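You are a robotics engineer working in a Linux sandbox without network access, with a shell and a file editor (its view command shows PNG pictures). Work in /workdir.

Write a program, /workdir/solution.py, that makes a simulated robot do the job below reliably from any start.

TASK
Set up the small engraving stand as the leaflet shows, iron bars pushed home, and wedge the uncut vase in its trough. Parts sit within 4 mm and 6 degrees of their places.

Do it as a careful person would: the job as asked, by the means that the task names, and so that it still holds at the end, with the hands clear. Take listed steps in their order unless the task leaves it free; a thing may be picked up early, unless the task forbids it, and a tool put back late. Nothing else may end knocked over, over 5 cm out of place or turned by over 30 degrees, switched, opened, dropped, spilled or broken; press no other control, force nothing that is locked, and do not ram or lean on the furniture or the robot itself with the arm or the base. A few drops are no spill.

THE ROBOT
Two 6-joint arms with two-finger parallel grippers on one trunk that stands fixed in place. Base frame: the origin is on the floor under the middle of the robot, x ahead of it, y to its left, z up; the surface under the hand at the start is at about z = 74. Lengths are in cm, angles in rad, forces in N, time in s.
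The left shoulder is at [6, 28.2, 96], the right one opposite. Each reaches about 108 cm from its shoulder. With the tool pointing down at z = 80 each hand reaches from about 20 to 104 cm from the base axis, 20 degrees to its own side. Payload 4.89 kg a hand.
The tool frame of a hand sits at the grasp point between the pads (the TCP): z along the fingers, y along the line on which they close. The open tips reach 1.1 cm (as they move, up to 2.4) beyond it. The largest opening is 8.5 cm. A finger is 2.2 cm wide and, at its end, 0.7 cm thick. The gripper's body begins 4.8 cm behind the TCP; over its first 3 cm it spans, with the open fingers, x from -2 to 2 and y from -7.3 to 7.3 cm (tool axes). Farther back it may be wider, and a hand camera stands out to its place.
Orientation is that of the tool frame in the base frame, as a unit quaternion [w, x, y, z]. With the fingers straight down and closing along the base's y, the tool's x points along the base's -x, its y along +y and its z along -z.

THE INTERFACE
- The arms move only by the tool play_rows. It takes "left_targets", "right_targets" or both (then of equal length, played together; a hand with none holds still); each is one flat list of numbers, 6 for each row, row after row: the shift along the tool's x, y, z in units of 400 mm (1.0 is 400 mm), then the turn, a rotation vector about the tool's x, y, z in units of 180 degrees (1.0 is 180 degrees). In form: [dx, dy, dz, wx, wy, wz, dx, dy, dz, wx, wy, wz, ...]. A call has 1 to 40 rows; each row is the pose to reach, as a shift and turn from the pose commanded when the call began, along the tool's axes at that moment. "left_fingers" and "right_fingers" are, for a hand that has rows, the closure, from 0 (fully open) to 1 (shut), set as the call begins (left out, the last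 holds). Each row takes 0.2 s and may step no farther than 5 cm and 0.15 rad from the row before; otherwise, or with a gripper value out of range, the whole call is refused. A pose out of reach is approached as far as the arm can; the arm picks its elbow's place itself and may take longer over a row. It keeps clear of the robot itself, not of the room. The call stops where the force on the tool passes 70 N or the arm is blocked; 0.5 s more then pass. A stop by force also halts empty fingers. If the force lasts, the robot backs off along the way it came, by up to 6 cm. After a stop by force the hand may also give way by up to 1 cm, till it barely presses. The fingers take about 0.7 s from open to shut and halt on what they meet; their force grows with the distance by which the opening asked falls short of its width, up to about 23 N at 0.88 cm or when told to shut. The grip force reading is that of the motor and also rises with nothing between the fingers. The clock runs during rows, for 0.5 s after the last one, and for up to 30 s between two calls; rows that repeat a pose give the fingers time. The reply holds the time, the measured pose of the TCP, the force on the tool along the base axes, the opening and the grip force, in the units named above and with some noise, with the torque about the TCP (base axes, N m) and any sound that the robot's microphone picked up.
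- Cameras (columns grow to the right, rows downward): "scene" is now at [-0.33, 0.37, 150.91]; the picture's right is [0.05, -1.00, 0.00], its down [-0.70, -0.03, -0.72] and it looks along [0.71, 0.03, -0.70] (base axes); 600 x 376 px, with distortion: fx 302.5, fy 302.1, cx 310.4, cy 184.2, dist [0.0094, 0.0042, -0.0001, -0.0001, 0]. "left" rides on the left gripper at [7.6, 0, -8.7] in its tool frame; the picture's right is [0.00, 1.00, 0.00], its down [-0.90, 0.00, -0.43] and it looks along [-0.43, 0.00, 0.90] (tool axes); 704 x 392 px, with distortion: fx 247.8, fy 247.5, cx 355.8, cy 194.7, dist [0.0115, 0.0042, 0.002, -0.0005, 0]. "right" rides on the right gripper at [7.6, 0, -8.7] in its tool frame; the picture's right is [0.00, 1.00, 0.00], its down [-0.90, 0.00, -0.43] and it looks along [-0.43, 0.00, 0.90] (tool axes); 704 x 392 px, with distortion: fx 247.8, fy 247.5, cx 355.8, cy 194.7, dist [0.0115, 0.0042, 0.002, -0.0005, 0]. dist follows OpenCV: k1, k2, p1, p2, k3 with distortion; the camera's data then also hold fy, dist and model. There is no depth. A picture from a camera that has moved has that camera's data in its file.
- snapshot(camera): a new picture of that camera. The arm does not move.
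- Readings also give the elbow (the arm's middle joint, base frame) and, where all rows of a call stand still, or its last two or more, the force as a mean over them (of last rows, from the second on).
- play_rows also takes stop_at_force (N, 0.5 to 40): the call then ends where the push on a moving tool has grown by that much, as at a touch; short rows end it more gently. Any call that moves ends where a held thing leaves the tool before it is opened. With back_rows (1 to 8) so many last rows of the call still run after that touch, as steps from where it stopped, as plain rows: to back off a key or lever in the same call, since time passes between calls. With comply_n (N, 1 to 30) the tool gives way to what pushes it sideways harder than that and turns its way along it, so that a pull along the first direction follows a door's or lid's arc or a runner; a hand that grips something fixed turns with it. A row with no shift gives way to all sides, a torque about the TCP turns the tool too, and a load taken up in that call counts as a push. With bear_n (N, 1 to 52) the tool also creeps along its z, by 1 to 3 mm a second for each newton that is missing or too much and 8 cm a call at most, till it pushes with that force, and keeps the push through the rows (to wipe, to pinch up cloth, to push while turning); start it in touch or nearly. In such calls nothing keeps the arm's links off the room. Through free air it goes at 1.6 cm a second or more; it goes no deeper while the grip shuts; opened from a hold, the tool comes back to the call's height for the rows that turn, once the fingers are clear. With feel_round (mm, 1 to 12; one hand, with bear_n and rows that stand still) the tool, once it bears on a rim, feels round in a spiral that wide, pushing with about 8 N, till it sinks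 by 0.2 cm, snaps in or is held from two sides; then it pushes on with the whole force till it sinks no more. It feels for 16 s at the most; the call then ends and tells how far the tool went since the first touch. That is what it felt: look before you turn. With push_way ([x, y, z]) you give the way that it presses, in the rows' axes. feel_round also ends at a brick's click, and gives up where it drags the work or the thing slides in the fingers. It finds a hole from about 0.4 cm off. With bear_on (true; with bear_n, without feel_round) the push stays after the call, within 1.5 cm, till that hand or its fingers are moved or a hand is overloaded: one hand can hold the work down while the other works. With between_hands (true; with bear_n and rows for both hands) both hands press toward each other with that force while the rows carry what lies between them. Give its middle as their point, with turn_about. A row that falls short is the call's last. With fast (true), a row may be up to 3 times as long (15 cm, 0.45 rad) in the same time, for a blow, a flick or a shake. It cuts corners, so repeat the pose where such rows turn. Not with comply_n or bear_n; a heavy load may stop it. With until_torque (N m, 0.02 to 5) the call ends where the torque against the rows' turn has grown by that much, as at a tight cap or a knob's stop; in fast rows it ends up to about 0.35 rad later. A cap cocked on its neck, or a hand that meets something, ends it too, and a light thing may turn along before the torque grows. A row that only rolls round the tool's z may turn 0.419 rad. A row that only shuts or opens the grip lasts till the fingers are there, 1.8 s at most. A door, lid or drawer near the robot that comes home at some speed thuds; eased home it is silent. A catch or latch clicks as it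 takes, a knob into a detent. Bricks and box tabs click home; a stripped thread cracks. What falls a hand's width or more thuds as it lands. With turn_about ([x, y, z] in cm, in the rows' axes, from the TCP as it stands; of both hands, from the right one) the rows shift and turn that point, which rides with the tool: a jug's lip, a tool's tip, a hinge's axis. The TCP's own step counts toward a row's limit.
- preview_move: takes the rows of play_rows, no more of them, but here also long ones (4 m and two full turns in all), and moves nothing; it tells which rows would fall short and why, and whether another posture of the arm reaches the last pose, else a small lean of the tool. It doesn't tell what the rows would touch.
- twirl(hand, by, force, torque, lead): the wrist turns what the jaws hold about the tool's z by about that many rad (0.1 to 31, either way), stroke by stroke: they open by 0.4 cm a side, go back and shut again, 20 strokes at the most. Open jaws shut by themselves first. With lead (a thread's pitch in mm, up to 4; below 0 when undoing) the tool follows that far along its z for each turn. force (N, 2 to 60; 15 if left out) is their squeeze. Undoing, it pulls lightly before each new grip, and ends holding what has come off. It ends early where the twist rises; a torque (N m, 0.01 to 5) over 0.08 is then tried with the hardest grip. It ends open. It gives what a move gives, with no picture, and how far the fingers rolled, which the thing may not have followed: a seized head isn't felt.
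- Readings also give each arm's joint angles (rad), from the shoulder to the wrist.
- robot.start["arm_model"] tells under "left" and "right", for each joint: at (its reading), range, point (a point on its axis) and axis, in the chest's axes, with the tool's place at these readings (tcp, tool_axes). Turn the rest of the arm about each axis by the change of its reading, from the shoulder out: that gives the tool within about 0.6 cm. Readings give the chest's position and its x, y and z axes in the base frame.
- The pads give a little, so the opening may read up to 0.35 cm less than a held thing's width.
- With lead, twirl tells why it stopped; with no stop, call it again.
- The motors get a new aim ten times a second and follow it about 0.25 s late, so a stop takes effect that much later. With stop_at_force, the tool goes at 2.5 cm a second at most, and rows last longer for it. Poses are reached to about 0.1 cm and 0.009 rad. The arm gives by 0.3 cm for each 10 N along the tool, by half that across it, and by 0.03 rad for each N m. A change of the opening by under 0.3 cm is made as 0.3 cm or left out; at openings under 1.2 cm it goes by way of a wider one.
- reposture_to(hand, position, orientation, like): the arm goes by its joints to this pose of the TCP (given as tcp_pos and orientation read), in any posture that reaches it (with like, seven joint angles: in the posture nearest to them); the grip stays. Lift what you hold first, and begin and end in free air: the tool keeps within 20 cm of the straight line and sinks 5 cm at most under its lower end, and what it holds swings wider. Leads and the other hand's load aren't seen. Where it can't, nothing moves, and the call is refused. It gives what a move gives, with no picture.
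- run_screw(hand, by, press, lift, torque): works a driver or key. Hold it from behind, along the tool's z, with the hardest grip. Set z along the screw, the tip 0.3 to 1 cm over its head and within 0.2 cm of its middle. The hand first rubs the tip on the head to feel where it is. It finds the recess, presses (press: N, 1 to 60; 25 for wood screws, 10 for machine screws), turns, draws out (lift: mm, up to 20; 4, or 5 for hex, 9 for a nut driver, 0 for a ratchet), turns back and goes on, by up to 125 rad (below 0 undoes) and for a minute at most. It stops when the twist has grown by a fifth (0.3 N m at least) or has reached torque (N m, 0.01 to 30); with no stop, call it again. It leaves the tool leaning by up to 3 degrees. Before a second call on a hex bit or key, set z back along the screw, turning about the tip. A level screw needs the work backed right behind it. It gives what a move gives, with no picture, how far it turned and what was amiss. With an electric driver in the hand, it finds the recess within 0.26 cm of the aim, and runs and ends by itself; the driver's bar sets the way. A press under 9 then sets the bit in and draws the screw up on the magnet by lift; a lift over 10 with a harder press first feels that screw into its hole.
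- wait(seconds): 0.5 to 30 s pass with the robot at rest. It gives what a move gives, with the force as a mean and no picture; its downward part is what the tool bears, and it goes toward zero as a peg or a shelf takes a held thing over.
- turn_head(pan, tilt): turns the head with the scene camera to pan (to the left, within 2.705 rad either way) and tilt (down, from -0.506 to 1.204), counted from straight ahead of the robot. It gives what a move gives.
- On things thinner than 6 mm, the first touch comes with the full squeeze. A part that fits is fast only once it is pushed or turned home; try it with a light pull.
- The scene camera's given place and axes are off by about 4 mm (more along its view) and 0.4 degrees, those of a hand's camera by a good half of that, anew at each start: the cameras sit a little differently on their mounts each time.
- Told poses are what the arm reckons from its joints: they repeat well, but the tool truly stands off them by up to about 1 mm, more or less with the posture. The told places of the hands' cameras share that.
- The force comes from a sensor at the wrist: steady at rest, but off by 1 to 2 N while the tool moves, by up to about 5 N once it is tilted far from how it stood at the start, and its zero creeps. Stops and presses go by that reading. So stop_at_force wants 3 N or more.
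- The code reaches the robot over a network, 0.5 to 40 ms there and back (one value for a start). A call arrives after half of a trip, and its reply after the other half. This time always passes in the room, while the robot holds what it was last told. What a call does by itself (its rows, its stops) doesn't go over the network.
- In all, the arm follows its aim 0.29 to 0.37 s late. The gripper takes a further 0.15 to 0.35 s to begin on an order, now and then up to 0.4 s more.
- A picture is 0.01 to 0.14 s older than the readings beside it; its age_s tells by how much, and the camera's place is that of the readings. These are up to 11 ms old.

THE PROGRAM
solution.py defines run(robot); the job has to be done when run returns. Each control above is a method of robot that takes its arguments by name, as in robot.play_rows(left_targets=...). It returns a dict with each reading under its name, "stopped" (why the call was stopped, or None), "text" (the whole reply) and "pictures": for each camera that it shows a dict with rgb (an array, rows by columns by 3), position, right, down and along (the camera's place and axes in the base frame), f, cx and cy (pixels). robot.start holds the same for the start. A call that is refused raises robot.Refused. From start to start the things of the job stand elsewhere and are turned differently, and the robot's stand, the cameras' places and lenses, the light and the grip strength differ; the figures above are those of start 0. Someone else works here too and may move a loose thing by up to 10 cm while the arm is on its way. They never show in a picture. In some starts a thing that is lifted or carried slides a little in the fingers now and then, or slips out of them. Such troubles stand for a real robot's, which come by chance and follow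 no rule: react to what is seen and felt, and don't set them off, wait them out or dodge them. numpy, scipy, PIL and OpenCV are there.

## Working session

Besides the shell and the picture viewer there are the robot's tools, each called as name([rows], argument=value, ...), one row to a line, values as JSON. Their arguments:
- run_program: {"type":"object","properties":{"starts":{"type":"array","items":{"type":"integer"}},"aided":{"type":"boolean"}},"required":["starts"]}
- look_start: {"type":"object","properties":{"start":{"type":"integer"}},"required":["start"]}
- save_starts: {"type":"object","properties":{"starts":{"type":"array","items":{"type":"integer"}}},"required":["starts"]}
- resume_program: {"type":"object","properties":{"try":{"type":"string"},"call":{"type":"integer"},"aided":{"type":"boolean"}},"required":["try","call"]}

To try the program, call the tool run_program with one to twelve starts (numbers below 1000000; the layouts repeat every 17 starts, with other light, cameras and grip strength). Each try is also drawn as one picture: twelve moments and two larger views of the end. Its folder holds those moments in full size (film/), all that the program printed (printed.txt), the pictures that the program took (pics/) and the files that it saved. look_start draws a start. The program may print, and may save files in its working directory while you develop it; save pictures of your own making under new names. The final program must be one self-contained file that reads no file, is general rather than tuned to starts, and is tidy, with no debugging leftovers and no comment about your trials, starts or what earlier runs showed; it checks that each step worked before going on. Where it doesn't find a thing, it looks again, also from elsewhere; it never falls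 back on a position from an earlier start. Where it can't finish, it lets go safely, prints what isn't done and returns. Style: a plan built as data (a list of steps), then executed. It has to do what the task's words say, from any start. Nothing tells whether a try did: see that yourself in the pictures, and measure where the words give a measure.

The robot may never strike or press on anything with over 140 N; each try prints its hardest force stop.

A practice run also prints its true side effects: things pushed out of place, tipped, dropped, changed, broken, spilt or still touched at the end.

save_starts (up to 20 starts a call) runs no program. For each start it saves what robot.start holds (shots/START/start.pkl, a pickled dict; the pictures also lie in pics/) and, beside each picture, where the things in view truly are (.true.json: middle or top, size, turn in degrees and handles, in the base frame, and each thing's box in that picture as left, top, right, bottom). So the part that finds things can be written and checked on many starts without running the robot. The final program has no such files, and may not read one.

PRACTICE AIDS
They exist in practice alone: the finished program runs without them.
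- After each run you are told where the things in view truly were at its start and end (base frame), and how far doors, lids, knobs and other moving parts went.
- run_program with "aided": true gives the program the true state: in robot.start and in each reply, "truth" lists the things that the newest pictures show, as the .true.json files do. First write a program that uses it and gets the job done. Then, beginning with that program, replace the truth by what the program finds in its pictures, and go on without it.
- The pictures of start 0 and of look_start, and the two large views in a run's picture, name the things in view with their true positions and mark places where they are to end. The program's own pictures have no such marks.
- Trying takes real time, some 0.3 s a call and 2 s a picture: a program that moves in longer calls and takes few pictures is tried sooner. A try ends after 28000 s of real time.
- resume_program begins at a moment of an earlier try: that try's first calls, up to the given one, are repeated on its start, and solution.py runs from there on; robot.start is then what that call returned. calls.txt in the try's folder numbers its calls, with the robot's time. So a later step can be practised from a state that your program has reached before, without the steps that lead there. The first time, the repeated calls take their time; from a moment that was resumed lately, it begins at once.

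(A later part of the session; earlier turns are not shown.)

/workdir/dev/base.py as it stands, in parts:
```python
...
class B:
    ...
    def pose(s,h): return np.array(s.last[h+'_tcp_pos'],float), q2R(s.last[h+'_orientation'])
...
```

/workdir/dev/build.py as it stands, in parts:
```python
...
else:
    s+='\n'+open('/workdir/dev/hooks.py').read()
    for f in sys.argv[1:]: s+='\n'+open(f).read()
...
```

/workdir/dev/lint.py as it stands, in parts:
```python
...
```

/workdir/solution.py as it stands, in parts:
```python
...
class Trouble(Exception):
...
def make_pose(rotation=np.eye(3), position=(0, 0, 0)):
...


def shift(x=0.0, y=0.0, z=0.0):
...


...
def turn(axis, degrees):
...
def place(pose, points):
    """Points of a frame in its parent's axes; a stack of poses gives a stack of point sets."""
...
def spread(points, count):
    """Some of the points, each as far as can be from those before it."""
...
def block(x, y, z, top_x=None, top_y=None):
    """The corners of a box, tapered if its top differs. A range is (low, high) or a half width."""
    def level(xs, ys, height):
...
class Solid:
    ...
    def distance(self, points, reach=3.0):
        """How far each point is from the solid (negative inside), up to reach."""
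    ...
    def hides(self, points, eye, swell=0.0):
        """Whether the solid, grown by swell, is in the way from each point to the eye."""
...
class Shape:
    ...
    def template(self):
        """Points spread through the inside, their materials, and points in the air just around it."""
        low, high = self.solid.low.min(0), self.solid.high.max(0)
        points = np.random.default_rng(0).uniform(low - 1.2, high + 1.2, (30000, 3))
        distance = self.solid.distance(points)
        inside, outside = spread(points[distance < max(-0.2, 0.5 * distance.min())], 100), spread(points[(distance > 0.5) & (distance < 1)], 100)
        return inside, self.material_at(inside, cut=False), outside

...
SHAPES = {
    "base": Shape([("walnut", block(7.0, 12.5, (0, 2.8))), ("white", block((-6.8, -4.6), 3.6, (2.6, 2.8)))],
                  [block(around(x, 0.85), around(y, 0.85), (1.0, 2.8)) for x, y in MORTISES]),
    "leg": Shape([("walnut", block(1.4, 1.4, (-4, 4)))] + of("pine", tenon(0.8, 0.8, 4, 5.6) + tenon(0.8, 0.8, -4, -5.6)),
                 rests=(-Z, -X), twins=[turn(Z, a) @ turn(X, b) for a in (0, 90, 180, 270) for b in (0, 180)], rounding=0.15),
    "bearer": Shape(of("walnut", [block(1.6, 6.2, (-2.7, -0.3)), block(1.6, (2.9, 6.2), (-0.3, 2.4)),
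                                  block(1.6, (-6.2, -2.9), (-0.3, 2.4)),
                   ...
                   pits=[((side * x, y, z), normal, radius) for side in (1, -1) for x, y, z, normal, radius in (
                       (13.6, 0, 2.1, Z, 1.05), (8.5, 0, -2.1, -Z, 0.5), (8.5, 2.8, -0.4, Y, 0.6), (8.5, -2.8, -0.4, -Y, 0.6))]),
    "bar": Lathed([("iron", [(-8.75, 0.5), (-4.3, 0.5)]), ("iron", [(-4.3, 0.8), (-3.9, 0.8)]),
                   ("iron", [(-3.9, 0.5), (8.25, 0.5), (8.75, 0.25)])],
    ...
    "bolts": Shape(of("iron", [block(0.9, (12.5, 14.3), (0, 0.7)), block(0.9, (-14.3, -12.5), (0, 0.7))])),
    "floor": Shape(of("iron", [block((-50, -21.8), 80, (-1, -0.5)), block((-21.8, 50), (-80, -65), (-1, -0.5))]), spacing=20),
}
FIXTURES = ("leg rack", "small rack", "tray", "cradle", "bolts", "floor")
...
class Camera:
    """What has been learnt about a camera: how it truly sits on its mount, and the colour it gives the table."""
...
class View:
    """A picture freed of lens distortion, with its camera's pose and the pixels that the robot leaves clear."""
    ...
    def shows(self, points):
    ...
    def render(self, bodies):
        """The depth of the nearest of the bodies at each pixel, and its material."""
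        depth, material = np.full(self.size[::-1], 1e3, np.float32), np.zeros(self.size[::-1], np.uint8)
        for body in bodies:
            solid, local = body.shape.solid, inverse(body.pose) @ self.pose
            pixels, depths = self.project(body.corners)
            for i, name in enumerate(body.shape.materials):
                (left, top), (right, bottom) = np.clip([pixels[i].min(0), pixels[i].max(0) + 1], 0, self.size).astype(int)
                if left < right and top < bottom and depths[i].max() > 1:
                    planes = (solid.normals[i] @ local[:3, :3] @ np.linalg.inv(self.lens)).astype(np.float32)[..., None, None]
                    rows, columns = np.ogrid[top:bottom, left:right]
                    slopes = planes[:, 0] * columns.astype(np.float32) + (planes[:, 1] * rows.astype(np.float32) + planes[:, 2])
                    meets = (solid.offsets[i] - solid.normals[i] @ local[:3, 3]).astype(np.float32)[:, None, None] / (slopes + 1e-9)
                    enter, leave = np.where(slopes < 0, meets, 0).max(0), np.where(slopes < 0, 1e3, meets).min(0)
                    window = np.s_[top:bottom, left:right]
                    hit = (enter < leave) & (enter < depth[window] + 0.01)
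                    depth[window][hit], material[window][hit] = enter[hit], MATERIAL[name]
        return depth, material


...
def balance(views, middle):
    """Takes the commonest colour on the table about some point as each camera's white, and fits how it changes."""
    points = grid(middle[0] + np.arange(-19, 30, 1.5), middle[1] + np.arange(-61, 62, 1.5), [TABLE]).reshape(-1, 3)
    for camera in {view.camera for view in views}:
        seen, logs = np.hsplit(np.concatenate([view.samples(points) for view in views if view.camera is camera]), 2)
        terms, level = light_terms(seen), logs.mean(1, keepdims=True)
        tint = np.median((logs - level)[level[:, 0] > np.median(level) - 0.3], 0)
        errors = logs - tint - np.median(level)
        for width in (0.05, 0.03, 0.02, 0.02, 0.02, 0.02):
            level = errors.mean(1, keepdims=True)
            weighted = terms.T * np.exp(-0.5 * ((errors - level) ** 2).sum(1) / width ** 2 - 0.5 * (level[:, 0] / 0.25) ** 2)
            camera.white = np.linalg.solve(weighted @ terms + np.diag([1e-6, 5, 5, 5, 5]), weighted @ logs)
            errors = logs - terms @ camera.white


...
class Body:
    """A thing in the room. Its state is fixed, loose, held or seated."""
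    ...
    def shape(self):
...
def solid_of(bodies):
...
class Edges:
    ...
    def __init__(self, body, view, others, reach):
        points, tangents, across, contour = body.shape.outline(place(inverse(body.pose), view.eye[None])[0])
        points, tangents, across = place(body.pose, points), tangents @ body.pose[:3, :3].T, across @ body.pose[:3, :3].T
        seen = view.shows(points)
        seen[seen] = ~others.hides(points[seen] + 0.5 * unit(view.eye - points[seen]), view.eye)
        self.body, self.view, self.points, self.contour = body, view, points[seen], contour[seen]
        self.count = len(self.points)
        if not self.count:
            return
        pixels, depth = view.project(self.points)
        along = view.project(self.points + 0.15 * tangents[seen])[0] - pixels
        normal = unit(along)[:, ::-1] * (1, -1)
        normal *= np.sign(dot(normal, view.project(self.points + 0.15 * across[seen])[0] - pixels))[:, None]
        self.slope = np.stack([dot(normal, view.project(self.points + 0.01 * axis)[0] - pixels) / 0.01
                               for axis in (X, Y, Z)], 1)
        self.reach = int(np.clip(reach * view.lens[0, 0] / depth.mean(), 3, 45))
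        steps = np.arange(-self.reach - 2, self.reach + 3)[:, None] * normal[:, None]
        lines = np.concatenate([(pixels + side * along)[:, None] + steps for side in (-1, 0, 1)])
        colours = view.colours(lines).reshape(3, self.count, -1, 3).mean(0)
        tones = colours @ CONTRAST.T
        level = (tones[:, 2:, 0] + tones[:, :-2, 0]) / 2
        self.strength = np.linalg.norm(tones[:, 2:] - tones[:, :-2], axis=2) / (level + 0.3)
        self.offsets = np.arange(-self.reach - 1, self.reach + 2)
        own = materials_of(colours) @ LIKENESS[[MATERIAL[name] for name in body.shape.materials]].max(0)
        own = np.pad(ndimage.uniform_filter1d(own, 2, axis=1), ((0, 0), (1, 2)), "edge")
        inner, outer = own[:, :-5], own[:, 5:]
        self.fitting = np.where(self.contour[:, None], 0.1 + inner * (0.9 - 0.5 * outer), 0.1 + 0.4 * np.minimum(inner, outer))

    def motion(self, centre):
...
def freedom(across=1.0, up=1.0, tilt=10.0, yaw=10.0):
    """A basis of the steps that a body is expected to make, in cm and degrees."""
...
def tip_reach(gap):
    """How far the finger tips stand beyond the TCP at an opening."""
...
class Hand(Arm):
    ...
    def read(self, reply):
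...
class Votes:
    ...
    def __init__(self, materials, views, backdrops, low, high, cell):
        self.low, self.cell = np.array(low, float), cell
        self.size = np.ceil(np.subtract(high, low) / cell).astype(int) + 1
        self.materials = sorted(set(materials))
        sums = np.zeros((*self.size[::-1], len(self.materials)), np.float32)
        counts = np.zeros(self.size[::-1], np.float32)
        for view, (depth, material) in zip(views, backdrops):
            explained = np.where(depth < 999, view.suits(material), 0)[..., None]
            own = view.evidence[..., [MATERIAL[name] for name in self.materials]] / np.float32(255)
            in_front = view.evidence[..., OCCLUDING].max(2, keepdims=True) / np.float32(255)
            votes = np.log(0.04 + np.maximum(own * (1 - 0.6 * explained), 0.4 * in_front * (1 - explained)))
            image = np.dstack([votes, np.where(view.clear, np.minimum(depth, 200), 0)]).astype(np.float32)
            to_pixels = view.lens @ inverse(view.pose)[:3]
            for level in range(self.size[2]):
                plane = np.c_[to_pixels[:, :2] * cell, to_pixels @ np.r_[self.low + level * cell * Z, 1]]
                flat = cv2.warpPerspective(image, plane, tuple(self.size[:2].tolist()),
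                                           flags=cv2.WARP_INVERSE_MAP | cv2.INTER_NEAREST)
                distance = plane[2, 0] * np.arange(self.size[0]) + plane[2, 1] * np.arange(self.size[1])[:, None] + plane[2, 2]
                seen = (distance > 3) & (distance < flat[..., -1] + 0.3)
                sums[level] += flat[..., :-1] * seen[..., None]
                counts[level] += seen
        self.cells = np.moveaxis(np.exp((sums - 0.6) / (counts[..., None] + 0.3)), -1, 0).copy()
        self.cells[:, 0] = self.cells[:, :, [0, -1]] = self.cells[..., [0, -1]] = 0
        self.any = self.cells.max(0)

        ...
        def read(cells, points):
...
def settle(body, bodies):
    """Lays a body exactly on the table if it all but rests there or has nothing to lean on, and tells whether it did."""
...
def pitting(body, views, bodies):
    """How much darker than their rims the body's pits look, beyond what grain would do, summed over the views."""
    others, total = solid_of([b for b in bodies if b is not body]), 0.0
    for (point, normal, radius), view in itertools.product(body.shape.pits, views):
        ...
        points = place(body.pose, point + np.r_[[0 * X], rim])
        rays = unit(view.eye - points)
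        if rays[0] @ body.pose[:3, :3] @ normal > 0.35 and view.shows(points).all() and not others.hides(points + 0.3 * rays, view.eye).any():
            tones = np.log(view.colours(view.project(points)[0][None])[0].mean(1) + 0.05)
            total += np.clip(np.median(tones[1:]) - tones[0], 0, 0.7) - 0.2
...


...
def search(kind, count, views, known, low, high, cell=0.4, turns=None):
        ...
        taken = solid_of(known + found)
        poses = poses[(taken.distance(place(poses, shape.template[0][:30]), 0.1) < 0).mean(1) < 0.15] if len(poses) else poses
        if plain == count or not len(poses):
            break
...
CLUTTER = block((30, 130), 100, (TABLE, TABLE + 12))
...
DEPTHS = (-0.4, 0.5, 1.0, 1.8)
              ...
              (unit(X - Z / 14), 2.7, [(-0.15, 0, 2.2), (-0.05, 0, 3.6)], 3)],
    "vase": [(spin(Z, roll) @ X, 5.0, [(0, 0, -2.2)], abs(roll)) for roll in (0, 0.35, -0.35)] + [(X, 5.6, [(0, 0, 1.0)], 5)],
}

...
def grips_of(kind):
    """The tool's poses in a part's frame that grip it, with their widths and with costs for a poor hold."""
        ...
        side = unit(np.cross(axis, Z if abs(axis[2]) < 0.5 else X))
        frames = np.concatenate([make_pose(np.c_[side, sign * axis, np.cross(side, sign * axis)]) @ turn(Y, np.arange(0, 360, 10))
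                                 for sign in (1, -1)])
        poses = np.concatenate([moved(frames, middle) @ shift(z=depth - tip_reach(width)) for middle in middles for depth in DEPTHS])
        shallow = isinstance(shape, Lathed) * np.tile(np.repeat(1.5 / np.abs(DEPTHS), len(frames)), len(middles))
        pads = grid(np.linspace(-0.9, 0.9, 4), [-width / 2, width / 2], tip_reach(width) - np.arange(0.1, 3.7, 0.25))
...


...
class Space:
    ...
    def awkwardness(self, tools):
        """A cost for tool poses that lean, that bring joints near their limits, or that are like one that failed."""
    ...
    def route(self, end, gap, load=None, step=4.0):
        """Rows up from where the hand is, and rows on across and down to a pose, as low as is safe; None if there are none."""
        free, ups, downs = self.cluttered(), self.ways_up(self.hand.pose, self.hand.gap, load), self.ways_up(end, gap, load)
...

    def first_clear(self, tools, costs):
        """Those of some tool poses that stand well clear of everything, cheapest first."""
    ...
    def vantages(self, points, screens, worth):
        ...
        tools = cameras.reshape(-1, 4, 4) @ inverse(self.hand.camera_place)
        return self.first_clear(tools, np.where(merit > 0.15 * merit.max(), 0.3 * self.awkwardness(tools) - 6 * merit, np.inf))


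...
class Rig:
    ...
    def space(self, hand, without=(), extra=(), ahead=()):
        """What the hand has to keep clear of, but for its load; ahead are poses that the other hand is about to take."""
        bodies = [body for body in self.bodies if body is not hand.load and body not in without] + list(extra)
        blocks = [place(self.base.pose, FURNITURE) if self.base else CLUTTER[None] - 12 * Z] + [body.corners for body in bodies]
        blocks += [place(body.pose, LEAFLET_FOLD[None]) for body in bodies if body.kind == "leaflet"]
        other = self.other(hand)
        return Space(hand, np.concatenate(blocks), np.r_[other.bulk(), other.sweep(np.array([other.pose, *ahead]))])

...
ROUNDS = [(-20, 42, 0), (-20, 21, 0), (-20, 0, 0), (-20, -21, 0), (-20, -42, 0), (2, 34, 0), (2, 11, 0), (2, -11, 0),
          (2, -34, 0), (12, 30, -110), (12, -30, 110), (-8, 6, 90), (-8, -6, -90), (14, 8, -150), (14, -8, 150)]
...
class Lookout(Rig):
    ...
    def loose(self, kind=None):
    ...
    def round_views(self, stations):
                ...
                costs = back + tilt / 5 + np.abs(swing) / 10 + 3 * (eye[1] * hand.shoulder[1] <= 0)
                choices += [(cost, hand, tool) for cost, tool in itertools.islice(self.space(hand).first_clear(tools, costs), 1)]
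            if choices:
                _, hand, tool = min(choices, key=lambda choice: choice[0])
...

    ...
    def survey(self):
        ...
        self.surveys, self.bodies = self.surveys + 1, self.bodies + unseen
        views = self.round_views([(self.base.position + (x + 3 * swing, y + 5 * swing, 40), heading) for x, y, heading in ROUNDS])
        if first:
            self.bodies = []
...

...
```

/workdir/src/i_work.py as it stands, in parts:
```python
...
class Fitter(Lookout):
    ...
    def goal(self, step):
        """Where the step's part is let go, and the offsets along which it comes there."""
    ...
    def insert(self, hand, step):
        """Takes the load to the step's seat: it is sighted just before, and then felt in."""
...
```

```bash
cd /workdir && sed -n 1560,2020p solution.py
```

```text
        if first:
            self.bodies = []
            self.learn_room(views)
        self.review(views, 13 if first else 26)
        if first:
            freedoms = {body: freedom(0.5, 0.02, 0.05, 5) if body is self.base or settle(body, self.bodies) else freedom(0.5, 0.5, 5, 5)
                        for body in [self.base] + self.loose() if not isinstance(body.shape, Lathed)}
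            adjust(freedoms, views, self.bodies, (1.2, 0.8), calibrate=True)
            for body in self.bodies:
                if body.kind in FIXTURES:
                    body.pose = self.base.pose

    def missing(self, kind):
        return PARTS[kind] - sum(body.kind == kind for body in self.bodies)

    def seek(self, views, height):
        """Seeks the missing parts up to some height over the table: twice as they would rest, then in any pose."""
        low, high = self.base.position + (-23, -62, -0.4), self.base.position + (36, 62, height)
        for turns in (None, None, ANY_TURNS):
            for kind in filter(self.missing, PARTS):
                self.bodies += search(kind, self.missing(kind), views, self.bodies, low, high, turns=turns)

    def review(self, views, height):
        """Checks the known parts against the views, forgets those that are no longer there, and seeks the missing."""
        for body in self.loose():
            refine(body, views, self.bodies, 0.5)
            if not shown(body, views, self.bodies):
                self.bodies.remove(body)
        self.seek(views, height)
        laden, proven, count = {name for step in self.plan if step.part for name in step.on}, set(), len(self.bodies)
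        for step in reversed(self.plan):
            if step.part and step.name in proven:
                step.part.pose = self.base.pose @ step.seat
            elif step.part:
                self.in_place(step, views, step.name in laden)
            if step.part and (step.slides or self.standing_out(step) < HOME):
                proven.update(step.on)
        if len(self.bodies) < count:
            self.seek(views, height)
        for step in self.plan:
            if not step.part and step.begun and all(self.steps[name].part for name in step.on):
                self.adopt(step, views)

    def adopt(self, step, views):
        """Checks whether a part that was lost has come to rest in the step's seat."""
        bodies = self.bodies
        near = [body for body in self.loose(step.kind) if apart(body.pose, self.seat(step))[0] < body.shape.radius + 2]
        if near or self.missing(step.kind):
            self.bodies = [body for body in bodies if body not in near[:1]]
            if not self.in_place(step, views):
                self.bodies = bodies

    def in_place(self, step, views, laden=False):
        """Looks whether a part is in the step's seat; one that slides or is laden may stand out. One near by is loose."""
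        seat, others = self.seat(step), [body for body in self.bodies if body is not step.part]
        way, tilt = self.way_in(step), 15 / SHAPES[step.kind].radius
        outs, basis = np.arange(0, 2.1 if laden else 0.1, 0.4), freedom(0.3, 0.5, tilt, tilt)
        if step.slides:
            least = max(self.standing_out(step) - 1.2, 0) if step.part and not step.pushes else 0
            outs = np.arange(least, self.standing_out(step) + 2.5 if step.part else 12, 0.4)
            basis = np.c_[freedom(0.06, 0.06, 0.6, 0.6)[:, 1:], np.r_[0.4 * way, 0, 0, 0]]
        rivals = [Body(step.kind, moved(seat, -out * way), "seated" if step.slides else "loose") for out in outs]
        seen = max(rivals, key=lambda rival: marks(rival, views, others))
        snap(seen, basis, views, others)
        adjust({self.base: freedom(0.01, 0.01, 0.01, 0.01), seen: basis}, views, others + [seen], slack=0.07)
        offset = difference(seen.pose, seat)[:3]
        step.part, self.bodies = None, others
        if shown(seen, views, others):
            self.bodies = others + [seen]
            if not step.slides and np.linalg.norm(offset) < 0.33 and gap_between(seen.shape, seen.pose, seat) < 0.8:
                step.part, seen.state, seen.pose = seen, "seated", seat
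            elif step.slides or (laden and np.linalg.norm(offset[:2]) < 1):
                step.part, seen.state, seen.pose = seen, "seated", moved(seat, min(offset @ way, 0) * way)
        return step.part is not None


# ---------------------------------------------------------------- doing the steps

PUT_DOWN = [(0, 0, 2.5)]
HARD = 7.0
PATIENCE = 9
PROBES = [(0, 0), (0, 0), (0.2, 0), (-0.2, 0), (0, 0.2), (0, -0.2)]


class Shifted(Trouble):
    """A close look has shown a part so far from where it seemed that its grip has to be planned anew."""


def unsteadiness(shape, pose):
    """A cost for laying a shape down on a small foot."""
    points = place(pose, shape.points)
    foot = np.ptp(place(inverse(pose), points[points[:, 2] < TABLE + 0.05]), axis=0)
    return 0.7 * (pose[2, 3] - TABLE) / max(np.median(foot), 1.0)


class Fitter(Lookout):
    """A rig that does the steps of a plan."""

    def __init__(self, robot, plan):
        super().__init__(robot, plan)
        self.fetched, self.chance = [], np.random.default_rng(0)

    def done(self, step):
        return step.part is not None and self.standing_out(step) < HOME

    def goal(self, step):
        """Where the step's part is let go, and the offsets along which it comes there."""
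        lead = np.array(step.lead, float) @ self.base.pose[:3, :3].T
        return moved(self.seat(step) @ turn(X, step.slant), -step.short * self.way_in(step)), lead

    def spaces_at(self, step, part):
        """What the hands will have to keep clear of when a step comes, if it is done with that part."""
        earlier = [s for s in self.plan[:self.plan.index(step)] if not s.part]
        used = [body for body in self.loose() if any(s.kind == body.kind for s in earlier)]
        built = [Body(s.kind, self.base.pose @ s.seat) for s in earlier]
        return [self.space(hand, [part] + used, built) for hand in self.hands]

    def direct_move(self, step, part):
        """The best way to take a part straight to the step's seat."""
        goal, lead = self.goal(step)
        return cheapest(best_move(space, part, goal, lead, goal_costs(space, part.kind, goal, lead))
                        for space in self.spaces_at(step, part))

    def free_places(self, part):
        """Poses in which a part could be laid on the table, away from everything and from the finished stand."""
        stand = [Body(step.kind, self.base.pose @ step.seat) for step in self.plan]
        solid = solid_of([body for body in self.bodies if body is not part] + stand)
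        spots = place(self.base.pose, grid(np.arange(-15, 16, 2.0), np.arange(-52, 53, 2.0), [1.0]).reshape(-1, 3))
        room = np.minimum(solid.distance(spots, 8), 0.5 * solid.distance(spots + 10 * Z, 16))
        merit = room - 0.03 * np.linalg.norm(spots - part.position, axis=1) - 0.05 * np.maximum(spots[:, 0] - 65, 0)
        turns = np.concatenate([turn(Z, np.arange(0, 360, 30)) @ upright(rest) for rest in part.shape.rests])
        turns = moved(turns, (TABLE - place(turns, part.shape.points)[..., 2].min(1))[:, None] * Z)
        for _ in range(6):
            spot = spots[merit.argmax()]
            merit = np.where(np.linalg.norm(spots - spot, axis=1) < 10, -np.inf, merit)
            poses = moved(turns, spot * (1, 1, 0))
            points = place(poses, part.shape.points)
            on_table = place(inverse(self.base.pose), points)[..., 0].min(1) > -20
            yield poses[on_table & (solid.distance(points).min(1) > 1.5)]

    def move_by_table(self, step, part):
        """The best way to lay a part on the table now so that it can be taken to the step's seat from there."""
        best, (goal, lead) = Move(), self.goal(step)
        later = [(space, goal_costs(space, part.kind, goal, lead)) for space in self.spaces_at(step, part)]
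        for tries, places in enumerate(self.free_places(part)):
            for pose in places:
                onward = cheapest(best_move(space, Body(part.kind, pose), goal, lead, costs, 40) for space, costs in later)
                for space in [self.space(hand, [part]) for hand in self.hands if onward.cost + 2 < best.cost]:
                    move = best_move(space, part, pose, PUT_DOWN, goal_costs(space, part.kind, pose, PUT_DOWN), 80)
                    move.cost += onward.cost + unsteadiness(part.shape, pose)
                    best = cheapest([best, move])
            if best.hand and tries:
                break
        return best

    def foresee(self, step):
        """A move that fetches out a part that the stand would be in the way of later, if there is such a part."""
        for later in {s.kind: s for s in self.plan[self.plan.index(step):] if s.kind != step.kind}.values():
            for part in self.loose(later.kind):
                cost = 0 if part in self.fetched else self.direct_move(later, part).cost
                if cost > HARD:
                    move = self.move_by_table(later, part)
                    if move.cost < min(cost + 2, 2 * HARD):
                        self.fetched.append(part)
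                        return move
        return Move()

    def take(self, move):
        """Looks at a part from just above it, grips it and checks the grip."""
        hand, part = move.hand, move.part
        hand.attempt = part.pose @ move.twin @ move.grip
        self.travel(hand, hand.attempt @ shift(z=-BACK_OFF), move.opening)
        views, before = [self.look(hand.camera)], part.pose
        basis = freedom(0.25, 0.03, 0.3, 10 / part.shape.radius)
        snap(part, basis, views, self.bodies)
        adjust({part: basis}, views, self.bodies)
        if not shown(part, views, self.bodies):
            self.bodies.remove(part)
            raise Trouble(f"the {part.kind} is not where it was")
        if gap_between(part.shape, part.pose, before) > 0.8:
            raise Shifted(f"the {part.kind} lies a little off")
        tool = part.pose @ move.twin @ move.grip
        self.glide(hand, tool @ shift(z=-BACK_OFF + 1))
        touched = self.feel(hand, [tool @ shift(z=-1), tool], 5, 0.45)
        if touched and apart(hand.pose, tool)[0] > 0.4:
            self.glide(hand, tool @ shift(z=-BACK_OFF))
            raise Trouble(f"the fingers met something on their way to the {part.kind}")
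        self.glide(hand, tool @ shift(z=-0.25) if touched else tool)
        self.fingers(hand, 0)
        if abs(hand.gap - move.width) > 0.45:
            self.fingers(hand, move.opening)
            self.glide(hand, tool @ shift(z=-BACK_OFF))
            raise Trouble(f"the fingers did not close on the {part.kind}")
        hand.load, hand.width, part.state = part, hand.gap, "held"
        hand.grip, hand.planned_grip = inverse(part.pose @ move.twin) @ hand.pose, move.grip
        part.pose = hand.centred_load()
        hand.grip = inverse(part.pose) @ hand.pose

    def watch(self, hand, goal):
        """Brings the other hand's camera to where it sees the load on its way to a goal, and gives the cameras that do."""
        other, part, tool = self.other(hand), hand.load, goal @ hand.grip
        space = self.space(other, ahead=[*hand.line(hand.pose, tool, 4), tool @ shift(z=-BACK_OFF)])
        screens = Solid(np.r_[solid_of([body for body in self.bodies if body is not part]).corners, hand.gripper()])
        def worth(directions):
            return (1 + np.abs(directions @ hand.pose[:3, 1])) / 2 * (1 - 0.5 * directions[:, 2] ** 2)
        vantages = space.vantages(place(part.pose, part.shape.template[0][:40]), screens, worth)
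        for _, pose in itertools.islice(vantages, 0, 40, 4):
            with contextlib.suppress(Trouble):
                if self.visit(other, [pose]):
                    return [hand.camera, other.camera]
        self.park(other)
        return [hand.camera]

    def sight(self, hand, cameras, supports):
        """Measures how the load lies in the fingers, and where the parts are that it is to go on."""
        part, views = hand.load, [self.look(camera) for camera in cameras]
        freedoms = {self.base: freedom(0.01, 0.01, 0.01, 0.01)}
        for step in supports:
            step.part.pose = self.base.pose @ step.seat
            freedoms[step.part] = freedom(0.08, 0.03, 0.15, 4 / step.part.shape.radius)
        adjust(freedoms, views, self.bodies, slack=0.07)
        expected = hand.centred_load()
        for slide in (1, 2.5, 5):
            axes, pads = hand.pose[:3, :3], (hand.pose @ shift(z=tip_reach(hand.gap) - 1.2))[:3, 3]
            turns = axes * np.radians([0.7, 3 * slide, 0.7])
            basis = np.block([[axes * (0.25 * slide, 0.035, 0.25 * slide), np.cross(turns.T, expected[:3, 3] - pads).T],
                              [np.zeros((3, 3)), turns]])
            part.pose = expected
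            snap(part, basis, views, self.bodies)
            adjust({**freedoms, part: basis}, views, self.bodies, slack=0.07)
            if shown(part, views, self.bodies):
                hand.grip = inverse(part.pose) @ hand.pose
                return
        part.pose = expected
        raise Trouble(f"the {part.kind} is not to be seen in the fingers")

    def still_holds(self, hand, cameras):
        """Looks whether the load still lies in the fingers as it did."""
        views, others = [self.look(camera) for camera in cameras], [body for body in self.bodies if body is not hand.load]
        support, _, area = coverage(hand.load, views, [view.render(others) for view in views])
        return support > 0.45 or area < 2

    def insert(self, hand, step):
        """Takes the load to the step's seat: it is sighted just before, and then felt in."""
        (goal, lead), way = self.goal(step), self.way_in(step)
        sideways = np.array([self.base.pose[:3, 1], np.cross(way, self.base.pose[:3, 1])])
        step.begun, hand.attempt = True, goal @ hand.grip
        self.travel(hand, moved(goal, lead[0]) @ hand.grip)
        cameras = self.watch(hand, goal)
        for probe in PROBES:
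            for _ in range(3):
                self.sight(hand, cameras, [self.steps[name] for name in step.on])
                goal = moved(self.goal(step)[0], probe @ sideways)
                error = gap_between(hand.load.shape, hand.load.pose, moved(goal, lead[0]))
                self.glide(hand, moved(goal, lead[0]) @ hand.grip, 0.5, stop_at_force=10)
                if error < 0.6:
                    break
            path = [moved(goal, offset) @ hand.grip for offset in [*lead, 0 * way]]
            reached = 1 + len(list(itertools.takewhile(lambda pose: self.ease(hand, pose), path[1:])))
            if reached == len(path) and self.still_holds(hand, cameras):
                return cameras
            for pose in path[reached - 1::-1]:
                self.glide(hand, pose, 0.5)
        raise Trouble(f"the {step.name} does not go in")

    def let_go(self, hand, pose, state):
        part, hand.load = hand.load, None
        part.pose, part.state = pose, state
        self.fingers(hand, hand.width + 1)
        away = hand.pose @ shift(z=-BACK_OFF)
        if self.feel(hand, [away], 6, 0.5):
            self.fingers(hand, hand.width + 2)
        self.glide(hand, away)
        return part

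    def put_down(self, hand, pose):
        """Lays the load on the table, and looks where it has come to rest."""
        self.travel(hand, moved(pose, PUT_DOWN[0]) @ hand.grip)
        cameras = self.watch(hand, pose)
        self.sight(hand, cameras, [])
        self.glide(hand, moved(pose, PUT_DOWN[0]) @ hand.grip, 0.5, stop_at_force=10)
        self.feel(hand, [moved(pose, -0.8 * Z) @ hand.grip], 4)
        part = self.let_go(hand, hand.load.pose, "loose")
        views = [self.look(camera) for camera in cameras]
        refine(part, views, self.bodies)
        if not shown(part, views, self.bodies):
            self.bodies.remove(part)
            raise Trouble(f"the {part.kind} did not stay as it was laid down")

    def fit(self, step):
        """Fetches a part for the step, by way of the table if it has to be gripped anew, and seats it."""
        parts, aside = self.loose(step.kind), self.foresee(step)
        if not parts:
            raise Trouble(f"no {step.kind} is to be seen")
        goal = self.goal(step)[0]
        covering = [part for part in self.loose() if solid_of([part]).distance(place(goal, SHAPES[step.kind].points)).min() < 0.3]
        move = cheapest(self.direct_move(step, part) for part in parts if covering in ([], [part]))
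        if not aside.hand and not move.hand:
            aside = cheapest(self.move_by_table([s for s in self.plan if s.kind == part.kind and not s.part][0], part)
                             for part in covering or parts)
        if aside.hand:
            self.take(aside)
            return self.put_down(aside.hand, aside.goal)
        if not move.hand:
            return self.drag(covering or parts)
        self.take(move)
        cameras = self.insert(move.hand, step)
        step.part = self.let_go(move.hand, self.goal(step)[0], "seated")
        views = [self.look(camera) for camera in cameras]
        if not self.in_place(step, views):
            raise Trouble(f"the {step.name} did not stay in its place")

    def push_home(self, step):
        """Pushes a bar with the back of the shut fingers until its collar is at the cheek, without racking the stand."""
        way, travel = self.way_in(step), self.standing_out(step)
        end = place(step.part.pose, step.part.shape.ends)[0]
        turns = make_pose(self.base.pose[:3, :3]) @ turn(X, [0, 20, -20])[:, None] @ turn(Z, [90, -90]) @ POINTING_DOWN
        tools = moved(turns.reshape(-1, 4, 4), end - 1.35 * way) @ shift(z=1.5 - tip_reach(0))
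        offsets = [2.8 * Z - 1.5 * way, -1.5 * way, (travel + 0.07 * min(step.pushes, 6)) * way]
        hand, tool = self.bring_fingertips(step.part, tools, np.zeros(len(tools)), offsets)
        if not hand:
            raise Trouble(f"the {step.name} can not be reached")
        step.pushes += 1
        if self.feel(hand, [moved(tool, offsets[1])], 5, 0.3):
            return self.glide(hand, moved(tool, offsets[0]), 0.5)
        self.feel(hand, [moved(tool, offsets[2])], 6, 0.1)
        self.glide(hand, moved(hand.pose, -0.8 * way), 0.1)
        self.glide(hand, moved(hand.pose, -1.5 * way), 0.5)

    def bring_fingertips(self, part, tools, costs, offsets):
        """Takes a shut hand to the first of some offsets from the best of some tool poses that touch a part."""
        choices = []
        for hand in self.hands:
            space = self.space(hand, [part])
            totals = costs + space.awkwardness(tools)
            stages = [lambda poses, _, offset=offset: (moved(poses, offset), 0) for offset in [0 * Z, *offsets]]
            totals += tightness(space.sweep(tools, stages, totals < np.inf))
            choices += [(totals[i], hand, tools[i]) for i in np.argsort(totals)[:5] if totals[i] < np.inf]
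        for _, hand, tool in sorted(choices, key=lambda choice: choice[0]):
            if self.visit(hand, [moved(tool, offsets[0])], 0):
                hand.attempt = tool
                return hand, tool
        return None, None

    def press(self, part, force, draw=0 * Z):
        """Presses the shut fingers on a part's top and perhaps draws it along; tells whether a hand could get there."""
        solid, tilts = solid_of([part]), np.array([0, 25, -25, 45, -45])
        columns = place(part.pose, part.shape.template[0][:40])[:, None] + np.arange(0, 25, 0.1)[:, None] * Z
        tops = columns[np.arange(len(columns)), (solid.distance(columns) > 0).argmax(1)]
        corners = make_pose(position=np.outer(1.1 * np.sign(tilts), X) - tip_reach(0) * Z)
        turns = turn(Z, np.arange(0, 360, 30))[:, None] @ turn(Y, tilts) @ POINTING_DOWN @ corners
        tools = moved(turns.reshape(-1, 4, 4), tops[:, None]).reshape(-1, 4, 4)
        costs = np.repeat(0.5 * np.linalg.norm((tops - part.position)[:, :2], axis=1), len(tools) // len(tops))
        costs[solid.distance(place(tools, gripper_points(0))).min(1) < -0.15] = np.inf
        hand, tool = self.bring_fingertips(part, tools, costs, [2 * Z, draw / 2, draw, draw + 2 * Z])
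        if hand:
            felt = self.feel(hand, [moved(tool, -2 * Z)], force, 0.15)
            if felt and draw.any():
                self.glide(hand, moved(hand.pose, -0.15 * Z))
                self.feel(hand, [moved(hand.pose, draw)], 15, 0.3)
            self.glide(hand, moved(hand.pose, 2.5 * Z), 0.5)
        return hand is not None

    def draws(self, part):
        """Shifts along the table that would bring a part more into the open, the likeliest first."""
        others = [body for body in self.bodies if body is not part]
        ways = turn(Z, np.arange(0, 360, 30))[:, :3, 0]
        if isinstance(part.shape, Lathed):
            ways = np.outer((1, -1), unit(part.pose[:3, 2] * (1, 1, 0)))
        points, solid = place(part.pose, part.shape.points), solid_of(others)
        tipping = np.ptp(points[:, 2]) / (np.ptp(points @ ways.T, axis=0) + 0.1)
        points = points + (ways[:, None] * np.arange(8)[:, None])[:, :, None]
        passing = solid_of([body for body in others if body.state != "loose"]).distance(points + 0.2 * Z).min(2)
        free = np.minimum.accumulate(passing, 1) > min(passing[0, 0], 0) - 0.1
        free &= (place(inverse(self.base.pose), points)[..., :2] > (-20, -60)).all((2, 3))
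        room = solid.distance(points, 4).mean(2) + 0.5 * solid.distance(points + 12 * Z, 8).mean(2)
        room = np.where(free, room - 0.05 * points[..., 0].mean(2).clip(80), -np.inf)[:, 2:]
        merit = room.max(1) - 0.4 * tipping + self.chance.normal(0, 0.2, len(ways))
        return [ways[i] * (2 + room[i].argmax()) for i in np.argsort(-merit)[:6] if np.isfinite(merit[i])]

    def drag(self, parts):
        """Draws one of some parts that no grip suits out into the open, and looks where it has got to."""
        if not any(self.press(part, 4, draw) for part in parts for draw in self.draws(part)):
            self.bodies = [body for body in self.bodies if body not in parts]
            raise Trouble(f"no grip on the {parts[0].kind} suits")
        self.survey()

    def set_aside(self, hand):
        """Lowers the load at some free place on the table until it touches, and lets go."""
        part, space = hand.load, self.space(hand)
        for height in (0.3, 1, 3, 7):
            for poses in self.free_places(part):
                poses = moved((poses[:, None] @ part.shape.twins).reshape(-1, 4, 4), height * Z)
                tools = poses @ hand.grip
                costs = space.putting(tools, np.full(len(tools), hand.width), PUT_DOWN) + 0.5 * poses[:, 2, 3]
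                tools = tools[np.argsort(costs)[:min(5, np.isfinite(costs).sum())]]
                if self.visit(hand, moved(tools, part.shape.radius * Z)):
                    self.feel(hand, [moved(hand.pose, -(part.shape.radius + height + 1) * Z)], 4, 0.4)
                    return self.let_go(hand, part.pose, "loose")
        raise Trouble(f"there is no place to lay the {part.kind}")

    def free_hands(self):
        """Lays aside whatever is held, and takes both hands to their rests."""
        for hand in self.hands:
            if hand.load:
                with contextlib.suppress(Trouble):
                    self.park(self.other(hand))
                self.set_aside(hand)
        self.park_both()

    def note(self, trouble):
        """Reports some trouble, and keeps in mind the tool pose that was being tried unless a part merely moved."""
        print(f"Trouble: {trouble}")
        for hand in self.hands:
            if hand.attempt is not None and not isinstance(trouble, (Dropped, Shifted)):
                hand.failures.append(hand.attempt)
            hand.attempt = None

    def work(self):
        """Does the next thing that the plan asks for, and tells whether a last look shows it all done."""
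        step = next((step for step in self.plan if not self.done(step)), None)
        if step is None:
            self.survey()
            return all(map(self.done, self.plan))
        self.park_both()
        if not step.part:
            self.fit(step)
        elif step.slides:
            self.push_home(step)
            self.survey()
        else:
            any(self.press(upper.part, 12) for upper in self.plan if upper.part and step.name in (upper.name, *upper.on))
            self.survey()
        for hand in self.hands:
            hand.attempt = None
        return False


def run(robot):
    plan = make_plan()
    fitter = Fitter(robot, plan)
    unsure, furthest, patience = True, 0, PATIENCE
    while patience > 0:
        try:
            if unsure:
                fitter.free_hands()
                fitter.survey()
                unsure = False
            if fitter.work():
                print("The stand is set up and the vase is wedged in its trough.")
                return
            patience -= 0.5
        except Exception as trouble:
            fitter.note(trouble)
            unsure, patience = not isinstance(trouble, Shifted), patience - 1
        if sum(map(fitter.done, plan)) > furthest:
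            furthest, patience = furthest + 1, PATIENCE
    with contextlib.suppress(Trouble):
        fitter.free_hands()
    print("Not done:", ", ".join(step.name for step in plan if not fitter.done(step)) or "the last check")
```

```bash
cd /workdir && cp solution.py /tmp/sol_before_wrap.py && cat dev/ed.py && cat > /tmp/wrap.py <<'EOF'
import sys, glob
sys.path.insert(0,'/workdir/dev')
def rep(old,new):
    hits=[f for f in sorted(glob.glob('/workdir/src/*.py')) if old in open(f).read()]
    assert len(hits)==1,(old,hits)
    s=open(hits[0]).read(); assert s.count(old)==1,old
    open(hits[0],'w').write(s.replace(old,new))
rep("""        inside, outside = spread(points[distance < max(-0.2, 0.5 * distance.min())], 100), spread(points[(distance > 0.5) & (distance < 1)], 100)
""","""        inside = spread(points[distance < max(-0.2, 0.5 * distance.min())], 100)
        outside = spread(points[(distance > 0.5) & (distance < 1)], 100)
""")
rep("""rests=(-Z, -X), twins=[turn(Z, a) @ turn(X, b) for a in (0, 90, 180, 270) for b in (0, 180)], rounding=0.15),""",
"""rests=(-Z, -X), twins=[turn(Z, a) @ turn(X, b) for a in (0, 90, 180, 270) for b in (0, 180)],
                 rounding=0.15),""")
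rep("""(13.6, 0, 2.1, Z, 1.05), (8.5, 0, -2.1, -Z, 0.5), (8.5, 2.8, -0.4, Y, 0.6), (8.5, -2.8, -0.4, -Y, 0.6))]),""",
"""(13.6, 0, 2.1, Z, 1.05), (8.5, 0, -2.1, -Z, 0.5),
                       (8.5, 2.8, -0.4, Y, 0.6), (8.5, -2.8, -0.4, -Y, 0.6))]),""")
rep("""block((-21.8, 50), (-80, -65), (-1, -0.5))]), spacing=20),""","""block((-21.8, 50), (-80, -65), (-1, -0.5))]),
                   spacing=20),""")
rep("""                    planes = (solid.normals[i] @ local[:3, :3] @ np.linalg.inv(self.lens)).astype(np.float32)[..., None, None]
                    rows, columns = np.ogrid[top:bottom, left:right]
                    slopes = planes[:, 0] * columns.astype(np.float32) + (planes[:, 1] * rows.astype(np.float32) + planes[:, 2])
                    meets = (solid.offsets[i] - solid.normals[i] @ local[:3, 3]).astype(np.float32)[:, None, None] / (slopes + 1e-9)
""","""                    planes = (solid.normals[i] @ local[:3, :3] @ np.linalg.inv(self.lens)).astype(np.float32)
                    heights = (solid.offsets[i] - solid.normals[i] @ local[:3, 3]).astype(np.float32)
                    rows, columns = [axis.astype(np.float32) for axis in np.ogrid[top:bottom, left:right]]
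                    across, down, ahead = planes.T[..., None, None]
                    slopes = across * columns + (down * rows + ahead)
                    meets = heights[:, None, None] / (slopes + 1e-9)
""")
rep("""weighted = terms.T * np.exp(-0.5 * ((errors - level) ** 2).sum(1) / width ** 2 - 0.5 * (level[:, 0] / 0.25) ** 2)""",
"""weighted = terms.T * np.exp(-0.5 * ((errors - level) ** 2).sum(1) / width ** 2
                                        - 0.5 * (level[:, 0] / 0.25) ** 2)""")
rep("""np.where(self.contour[:, None], 0.1 + inner * (0.9 - 0.5 * outer), 0.1 + 0.4 * np.minimum(inner, outer))""",
"""np.where(self.contour[:, None], 0.1 + inner * (0.9 - 0.5 * outer),
                                0.1 + 0.4 * np.minimum(inner, outer))""")
rep("""distance = plane[2, 0] * np.arange(self.size[0]) + plane[2, 1] * np.arange(self.size[1])[:, None] + plane[2, 2]""",
"""distance = (plane[2, 0] * np.arange(self.size[0]) + plane[2, 1] * np.arange(self.size[1])[:, None]
                            + plane[2, 2])""")
rep("""        if rays[0] @ body.pose[:3, :3] @ normal > 0.35 and view.shows(points).all() and not others.hides(points + 0.3 * rays, view.eye).any():
""","""        if (rays[0] @ body.pose[:3, :3] @ normal > 0.35 and view.shows(points).all()
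                and not others.hides(points + 0.3 * rays, view.eye).any()):
""")
rep("""        poses = poses[(taken.distance(place(poses, shape.template[0][:30]), 0.1) < 0).mean(1) < 0.15] if len(poses) else poses
""","""        if len(poses):
            poses = poses[(taken.distance(place(poses, shape.template[0][:30]), 0.1) < 0).mean(1) < 0.15]
""")
rep("""for roll in (0, 0.35, -0.35)] + [(X, 5.6, [(0, 0, 1.0)], 5)],""","""for roll in (0, 0.35, -0.35)]
            + [(X, 5.6, [(0, 0, 1.0)], 5)],""")
rep("""np.concatenate([make_pose(np.c_[side, sign * axis, np.cross(side, sign * axis)]) @ turn(Y, np.arange(0, 360, 10))
                                 for sign in (1, -1)])""","""np.concatenate([make_pose(np.c_[side, sign * axis, np.cross(side, sign * axis)])
                                 @ turn(Y, np.arange(0, 360, 10)) for sign in (1, -1)])""")
rep("""shift(z=depth - tip_reach(width)) for middle in middles for depth in DEPTHS])""","""shift(z=depth - tip_reach(width))
                                for middle in middles for depth in DEPTHS])""")
rep('''"""Rows up from where the hand is, and rows on across and down to a pose, as low as is safe; None if there are none."""''',
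'''"""Rows up from the hand's pose, and rows on across and down to a pose, as low as is safe; None if none are."""''')
rep("""        return self.first_clear(tools, np.where(merit > 0.15 * merit.max(), 0.3 * self.awkwardness(tools) - 6 * merit, np.inf))
""","""        costs = np.where(merit > 0.15 * merit.max(), 0.3 * self.awkwardness(tools) - 6 * merit, np.inf)
        return self.first_clear(tools, costs)
""")
rep("""else CLUTTER[None] - 12 * Z] + [body.corners for body in bodies]
""","""else CLUTTER[None] - 12 * Z]
        blocks += [body.corners for body in bodies]
""")
rep("""                choices += [(cost, hand, tool) for cost, tool in itertools.islice(self.space(hand).first_clear(tools, costs), 1)]
""","""                clear = self.space(hand).first_clear(tools, costs)
                choices += [(cost, hand, tool) for cost, tool in itertools.islice(clear, 1)]
""")
rep("""y + 5 * swing, 40), heading) for x, y, heading in ROUNDS])""","""y + 5 * swing, 40), heading)
                                  for x, y, heading in ROUNDS])""")
rep("""            freedoms = {body: freedom(0.5, 0.02, 0.05, 5) if body is self.base or settle(body, self.bodies) else freedom(0.5, 0.5, 5, 5)
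""","""            flat, leaning = freedom(0.5, 0.02, 0.05, 5), freedom(0.5, 0.5, 5, 5)
            freedoms = {body: flat if body is self.base or settle(body, self.bodies) else leaning
""")
rep("""        goal = self.goal(step)[0]
        covering = [part for part in self.loose() if solid_of([part]).distance(place(goal, SHAPES[step.kind].points)).min() < 0.3]
""","""        needed = place(self.goal(step)[0], SHAPES[step.kind].points)
        covering = [part for part in self.loose() if solid_of([part]).distance(needed).min() < 0.3]
""")
EOF
python /tmp/wrap.py && python dev/build.py final && python dev/lint.py 124 && diff /tmp/sol_before_wrap.py solution.py | grep -c '^>' ; grep -n "def fit" -A28 src/i_work.py | head -50; sed -n 788,808p solution.py
```

```text
def sub(path, old, new, count=1):
    path='/workdir/src/'+path+'.py'
    s=open(path).read(); assert s.count(old)>=1, (path, old[:60]); open(path,'w').write(s.replace(old,new,count))
def between(path, a, b, new):
    path='/workdir/src/'+path+'.py'
    s=open(path).read(); i=s.index(a); j=s.index(b,i) if b else len(s); open(path,'w').write(s[:i]+new+s[j:])
2037 lines
long 799 125 """Rows from one pose to another. The wrist turns 
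long 1371 125 """Feels its way to a pose, going on after a light
unused defs ['run']
attrs never read []
43
228:    def fit(self, step):
229-        """Fetches a part for the step, by way of the table if it has to be gripped anew, and seats it."""
230-        parts, aside = self.loose(step.kind), self.foresee(step)
231-        if not parts:
232-            raise Trouble(f"no {step.kind} is to be seen")
233-        needed = place(self.goal(step)[0], SHAPES[step.kind].points)
234-        covering = [part for part in self.loose() if solid_of([part]).distance(needed).min() < 0.3]
235-        move = cheapest(self.direct_move(step, part) for part in parts if covering in ([], [part]))
236-        if not aside.hand and not move.hand:
237-            aside = cheapest(self.move_by_table([s for s in self.plan if s.kind == part.kind and not s.part][0], part)
238-                             for part in covering or parts)
239-        if aside.hand:
240-            LOG(step.name, "by table", aside.part.kind, DESCRIBE(aside))  #D
241-            self.take(aside)
242-            return self.put_down(aside.hand, aside.goal)
243-        if not move.hand:
244-            return self.drag(covering or parts)
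245-        LOG(step.name, DESCRIBE(move))  #D
246-        self.take(move)
247-        cameras = self.insert(move.hand, step)
248-        step.part = self.let_go(move.hand, self.goal(step)[0], "seated")
249-        views = [self.look(camera) for camera in cameras]
250-        DUMP("seated", self, views)  #D
251-        if not self.in_place(step, views):
252-            raise Trouble(f"the {step.name} did not stay in its place")
253-
254-    def push_home(self, step):
255-        """Pushes a bar with the back of the shut fingers until its collar is at the cheek, without racking the stand."""
256-        way, travel = self.way_in(step), self.standing_out(step)
                 (first, first + inward, 3, 6.5), (first + inward, last, 2, 6.5)]
        centres = np.concatenate([np.linspace(a, b, count, axis=-2) for a, b, count, _ in links], -2)
        radii = np.concatenate([[radius] * count for _, _, count, radius in links])
        return np.concatenate([centres, np.broadcast_to(radii[:, None], centres.shape[:-1] + (1,))], -1)

    def sweep(self, poses):
        """The balls of the arm, the wrist and the fingers in all those of some tool poses that it reaches."""
        balls = np.concatenate([self.balls(self.joints(poses)), place_balls(poses, np.r_[HAND_BALLS, FINGER_BALLS])], -2)
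        return balls[~np.isnan(balls).any(-1)]

    def line(self, start, end, step, straight=True):
        """Rows from one pose to another. The wrist turns as its joints would, and the TCP goes straight or as they would."""
        a, b = self.joints(start), self.joints(end)
        distance, angle = apart(start, end)
        known, count = not np.isnan(a + b).any(), int(max(distance / step, angle / 7.5)) + 1
        while True:
            shares = np.arange(count + 1)[:, None] / count
            rows, joints = nudged(start, shares * difference(end, start)), a + shares * (b - a)
            if known and (angle > 20 or not straight):
                rows[:, :3, :3] = self.orientation(joints)
            if known and not straight:
```

```bash
cd /workdir
OMP_NUM_THREADS=1 python - <<'EOF'
import importlib.util, pickle, numpy as np, glob
def load(p,n):
    s=importlib.util.spec_from_file_location(n,p); m=importlib.util.module_from_spec(s); import sys; sys.modules[n]=m; s.loader.exec_module(m); return m
A=load('/tmp/sol_before_wrap.py','a'); B=load('/workdir/solution.py','b')
st=pickle.load(open(sorted(glob.glob('shots/*/start.pkl'))[0],'rb'))
out=[]
for M in (A,B):
    v=M.View(M.Camera('scene'),st['pictures']['scene'],[])
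    bodies=[M.Body(k,M.shift(62,-10+3*i,80)@M.turn(M.X,20*i)) for i,k in enumerate(['base','vase','plank','wedge','bearer'])]
    out.append(v.render(bodies))
print(np.abs(out[0][0]-out[1][0]).max(), (out[0][1]!=out[1][1]).sum(), (out[0][0]<999).sum())
for k in ['leg','vase','bar']:
    print(k, all(np.allclose(a,b) for a,b in zip(A.grips_of(k),B.grips_of(k))), np.allclose(A.SHAPES[k].template[2],B.SHAPES[k].template[2]))
EOF
python -m pyflakes solution.py 2>/dev/null; grep -n "truth\|open(\|pickle\|LOG\|DUMP" solution.py
```

```text
0.0 0 4824
leg True True
vase True True
bar True True
```

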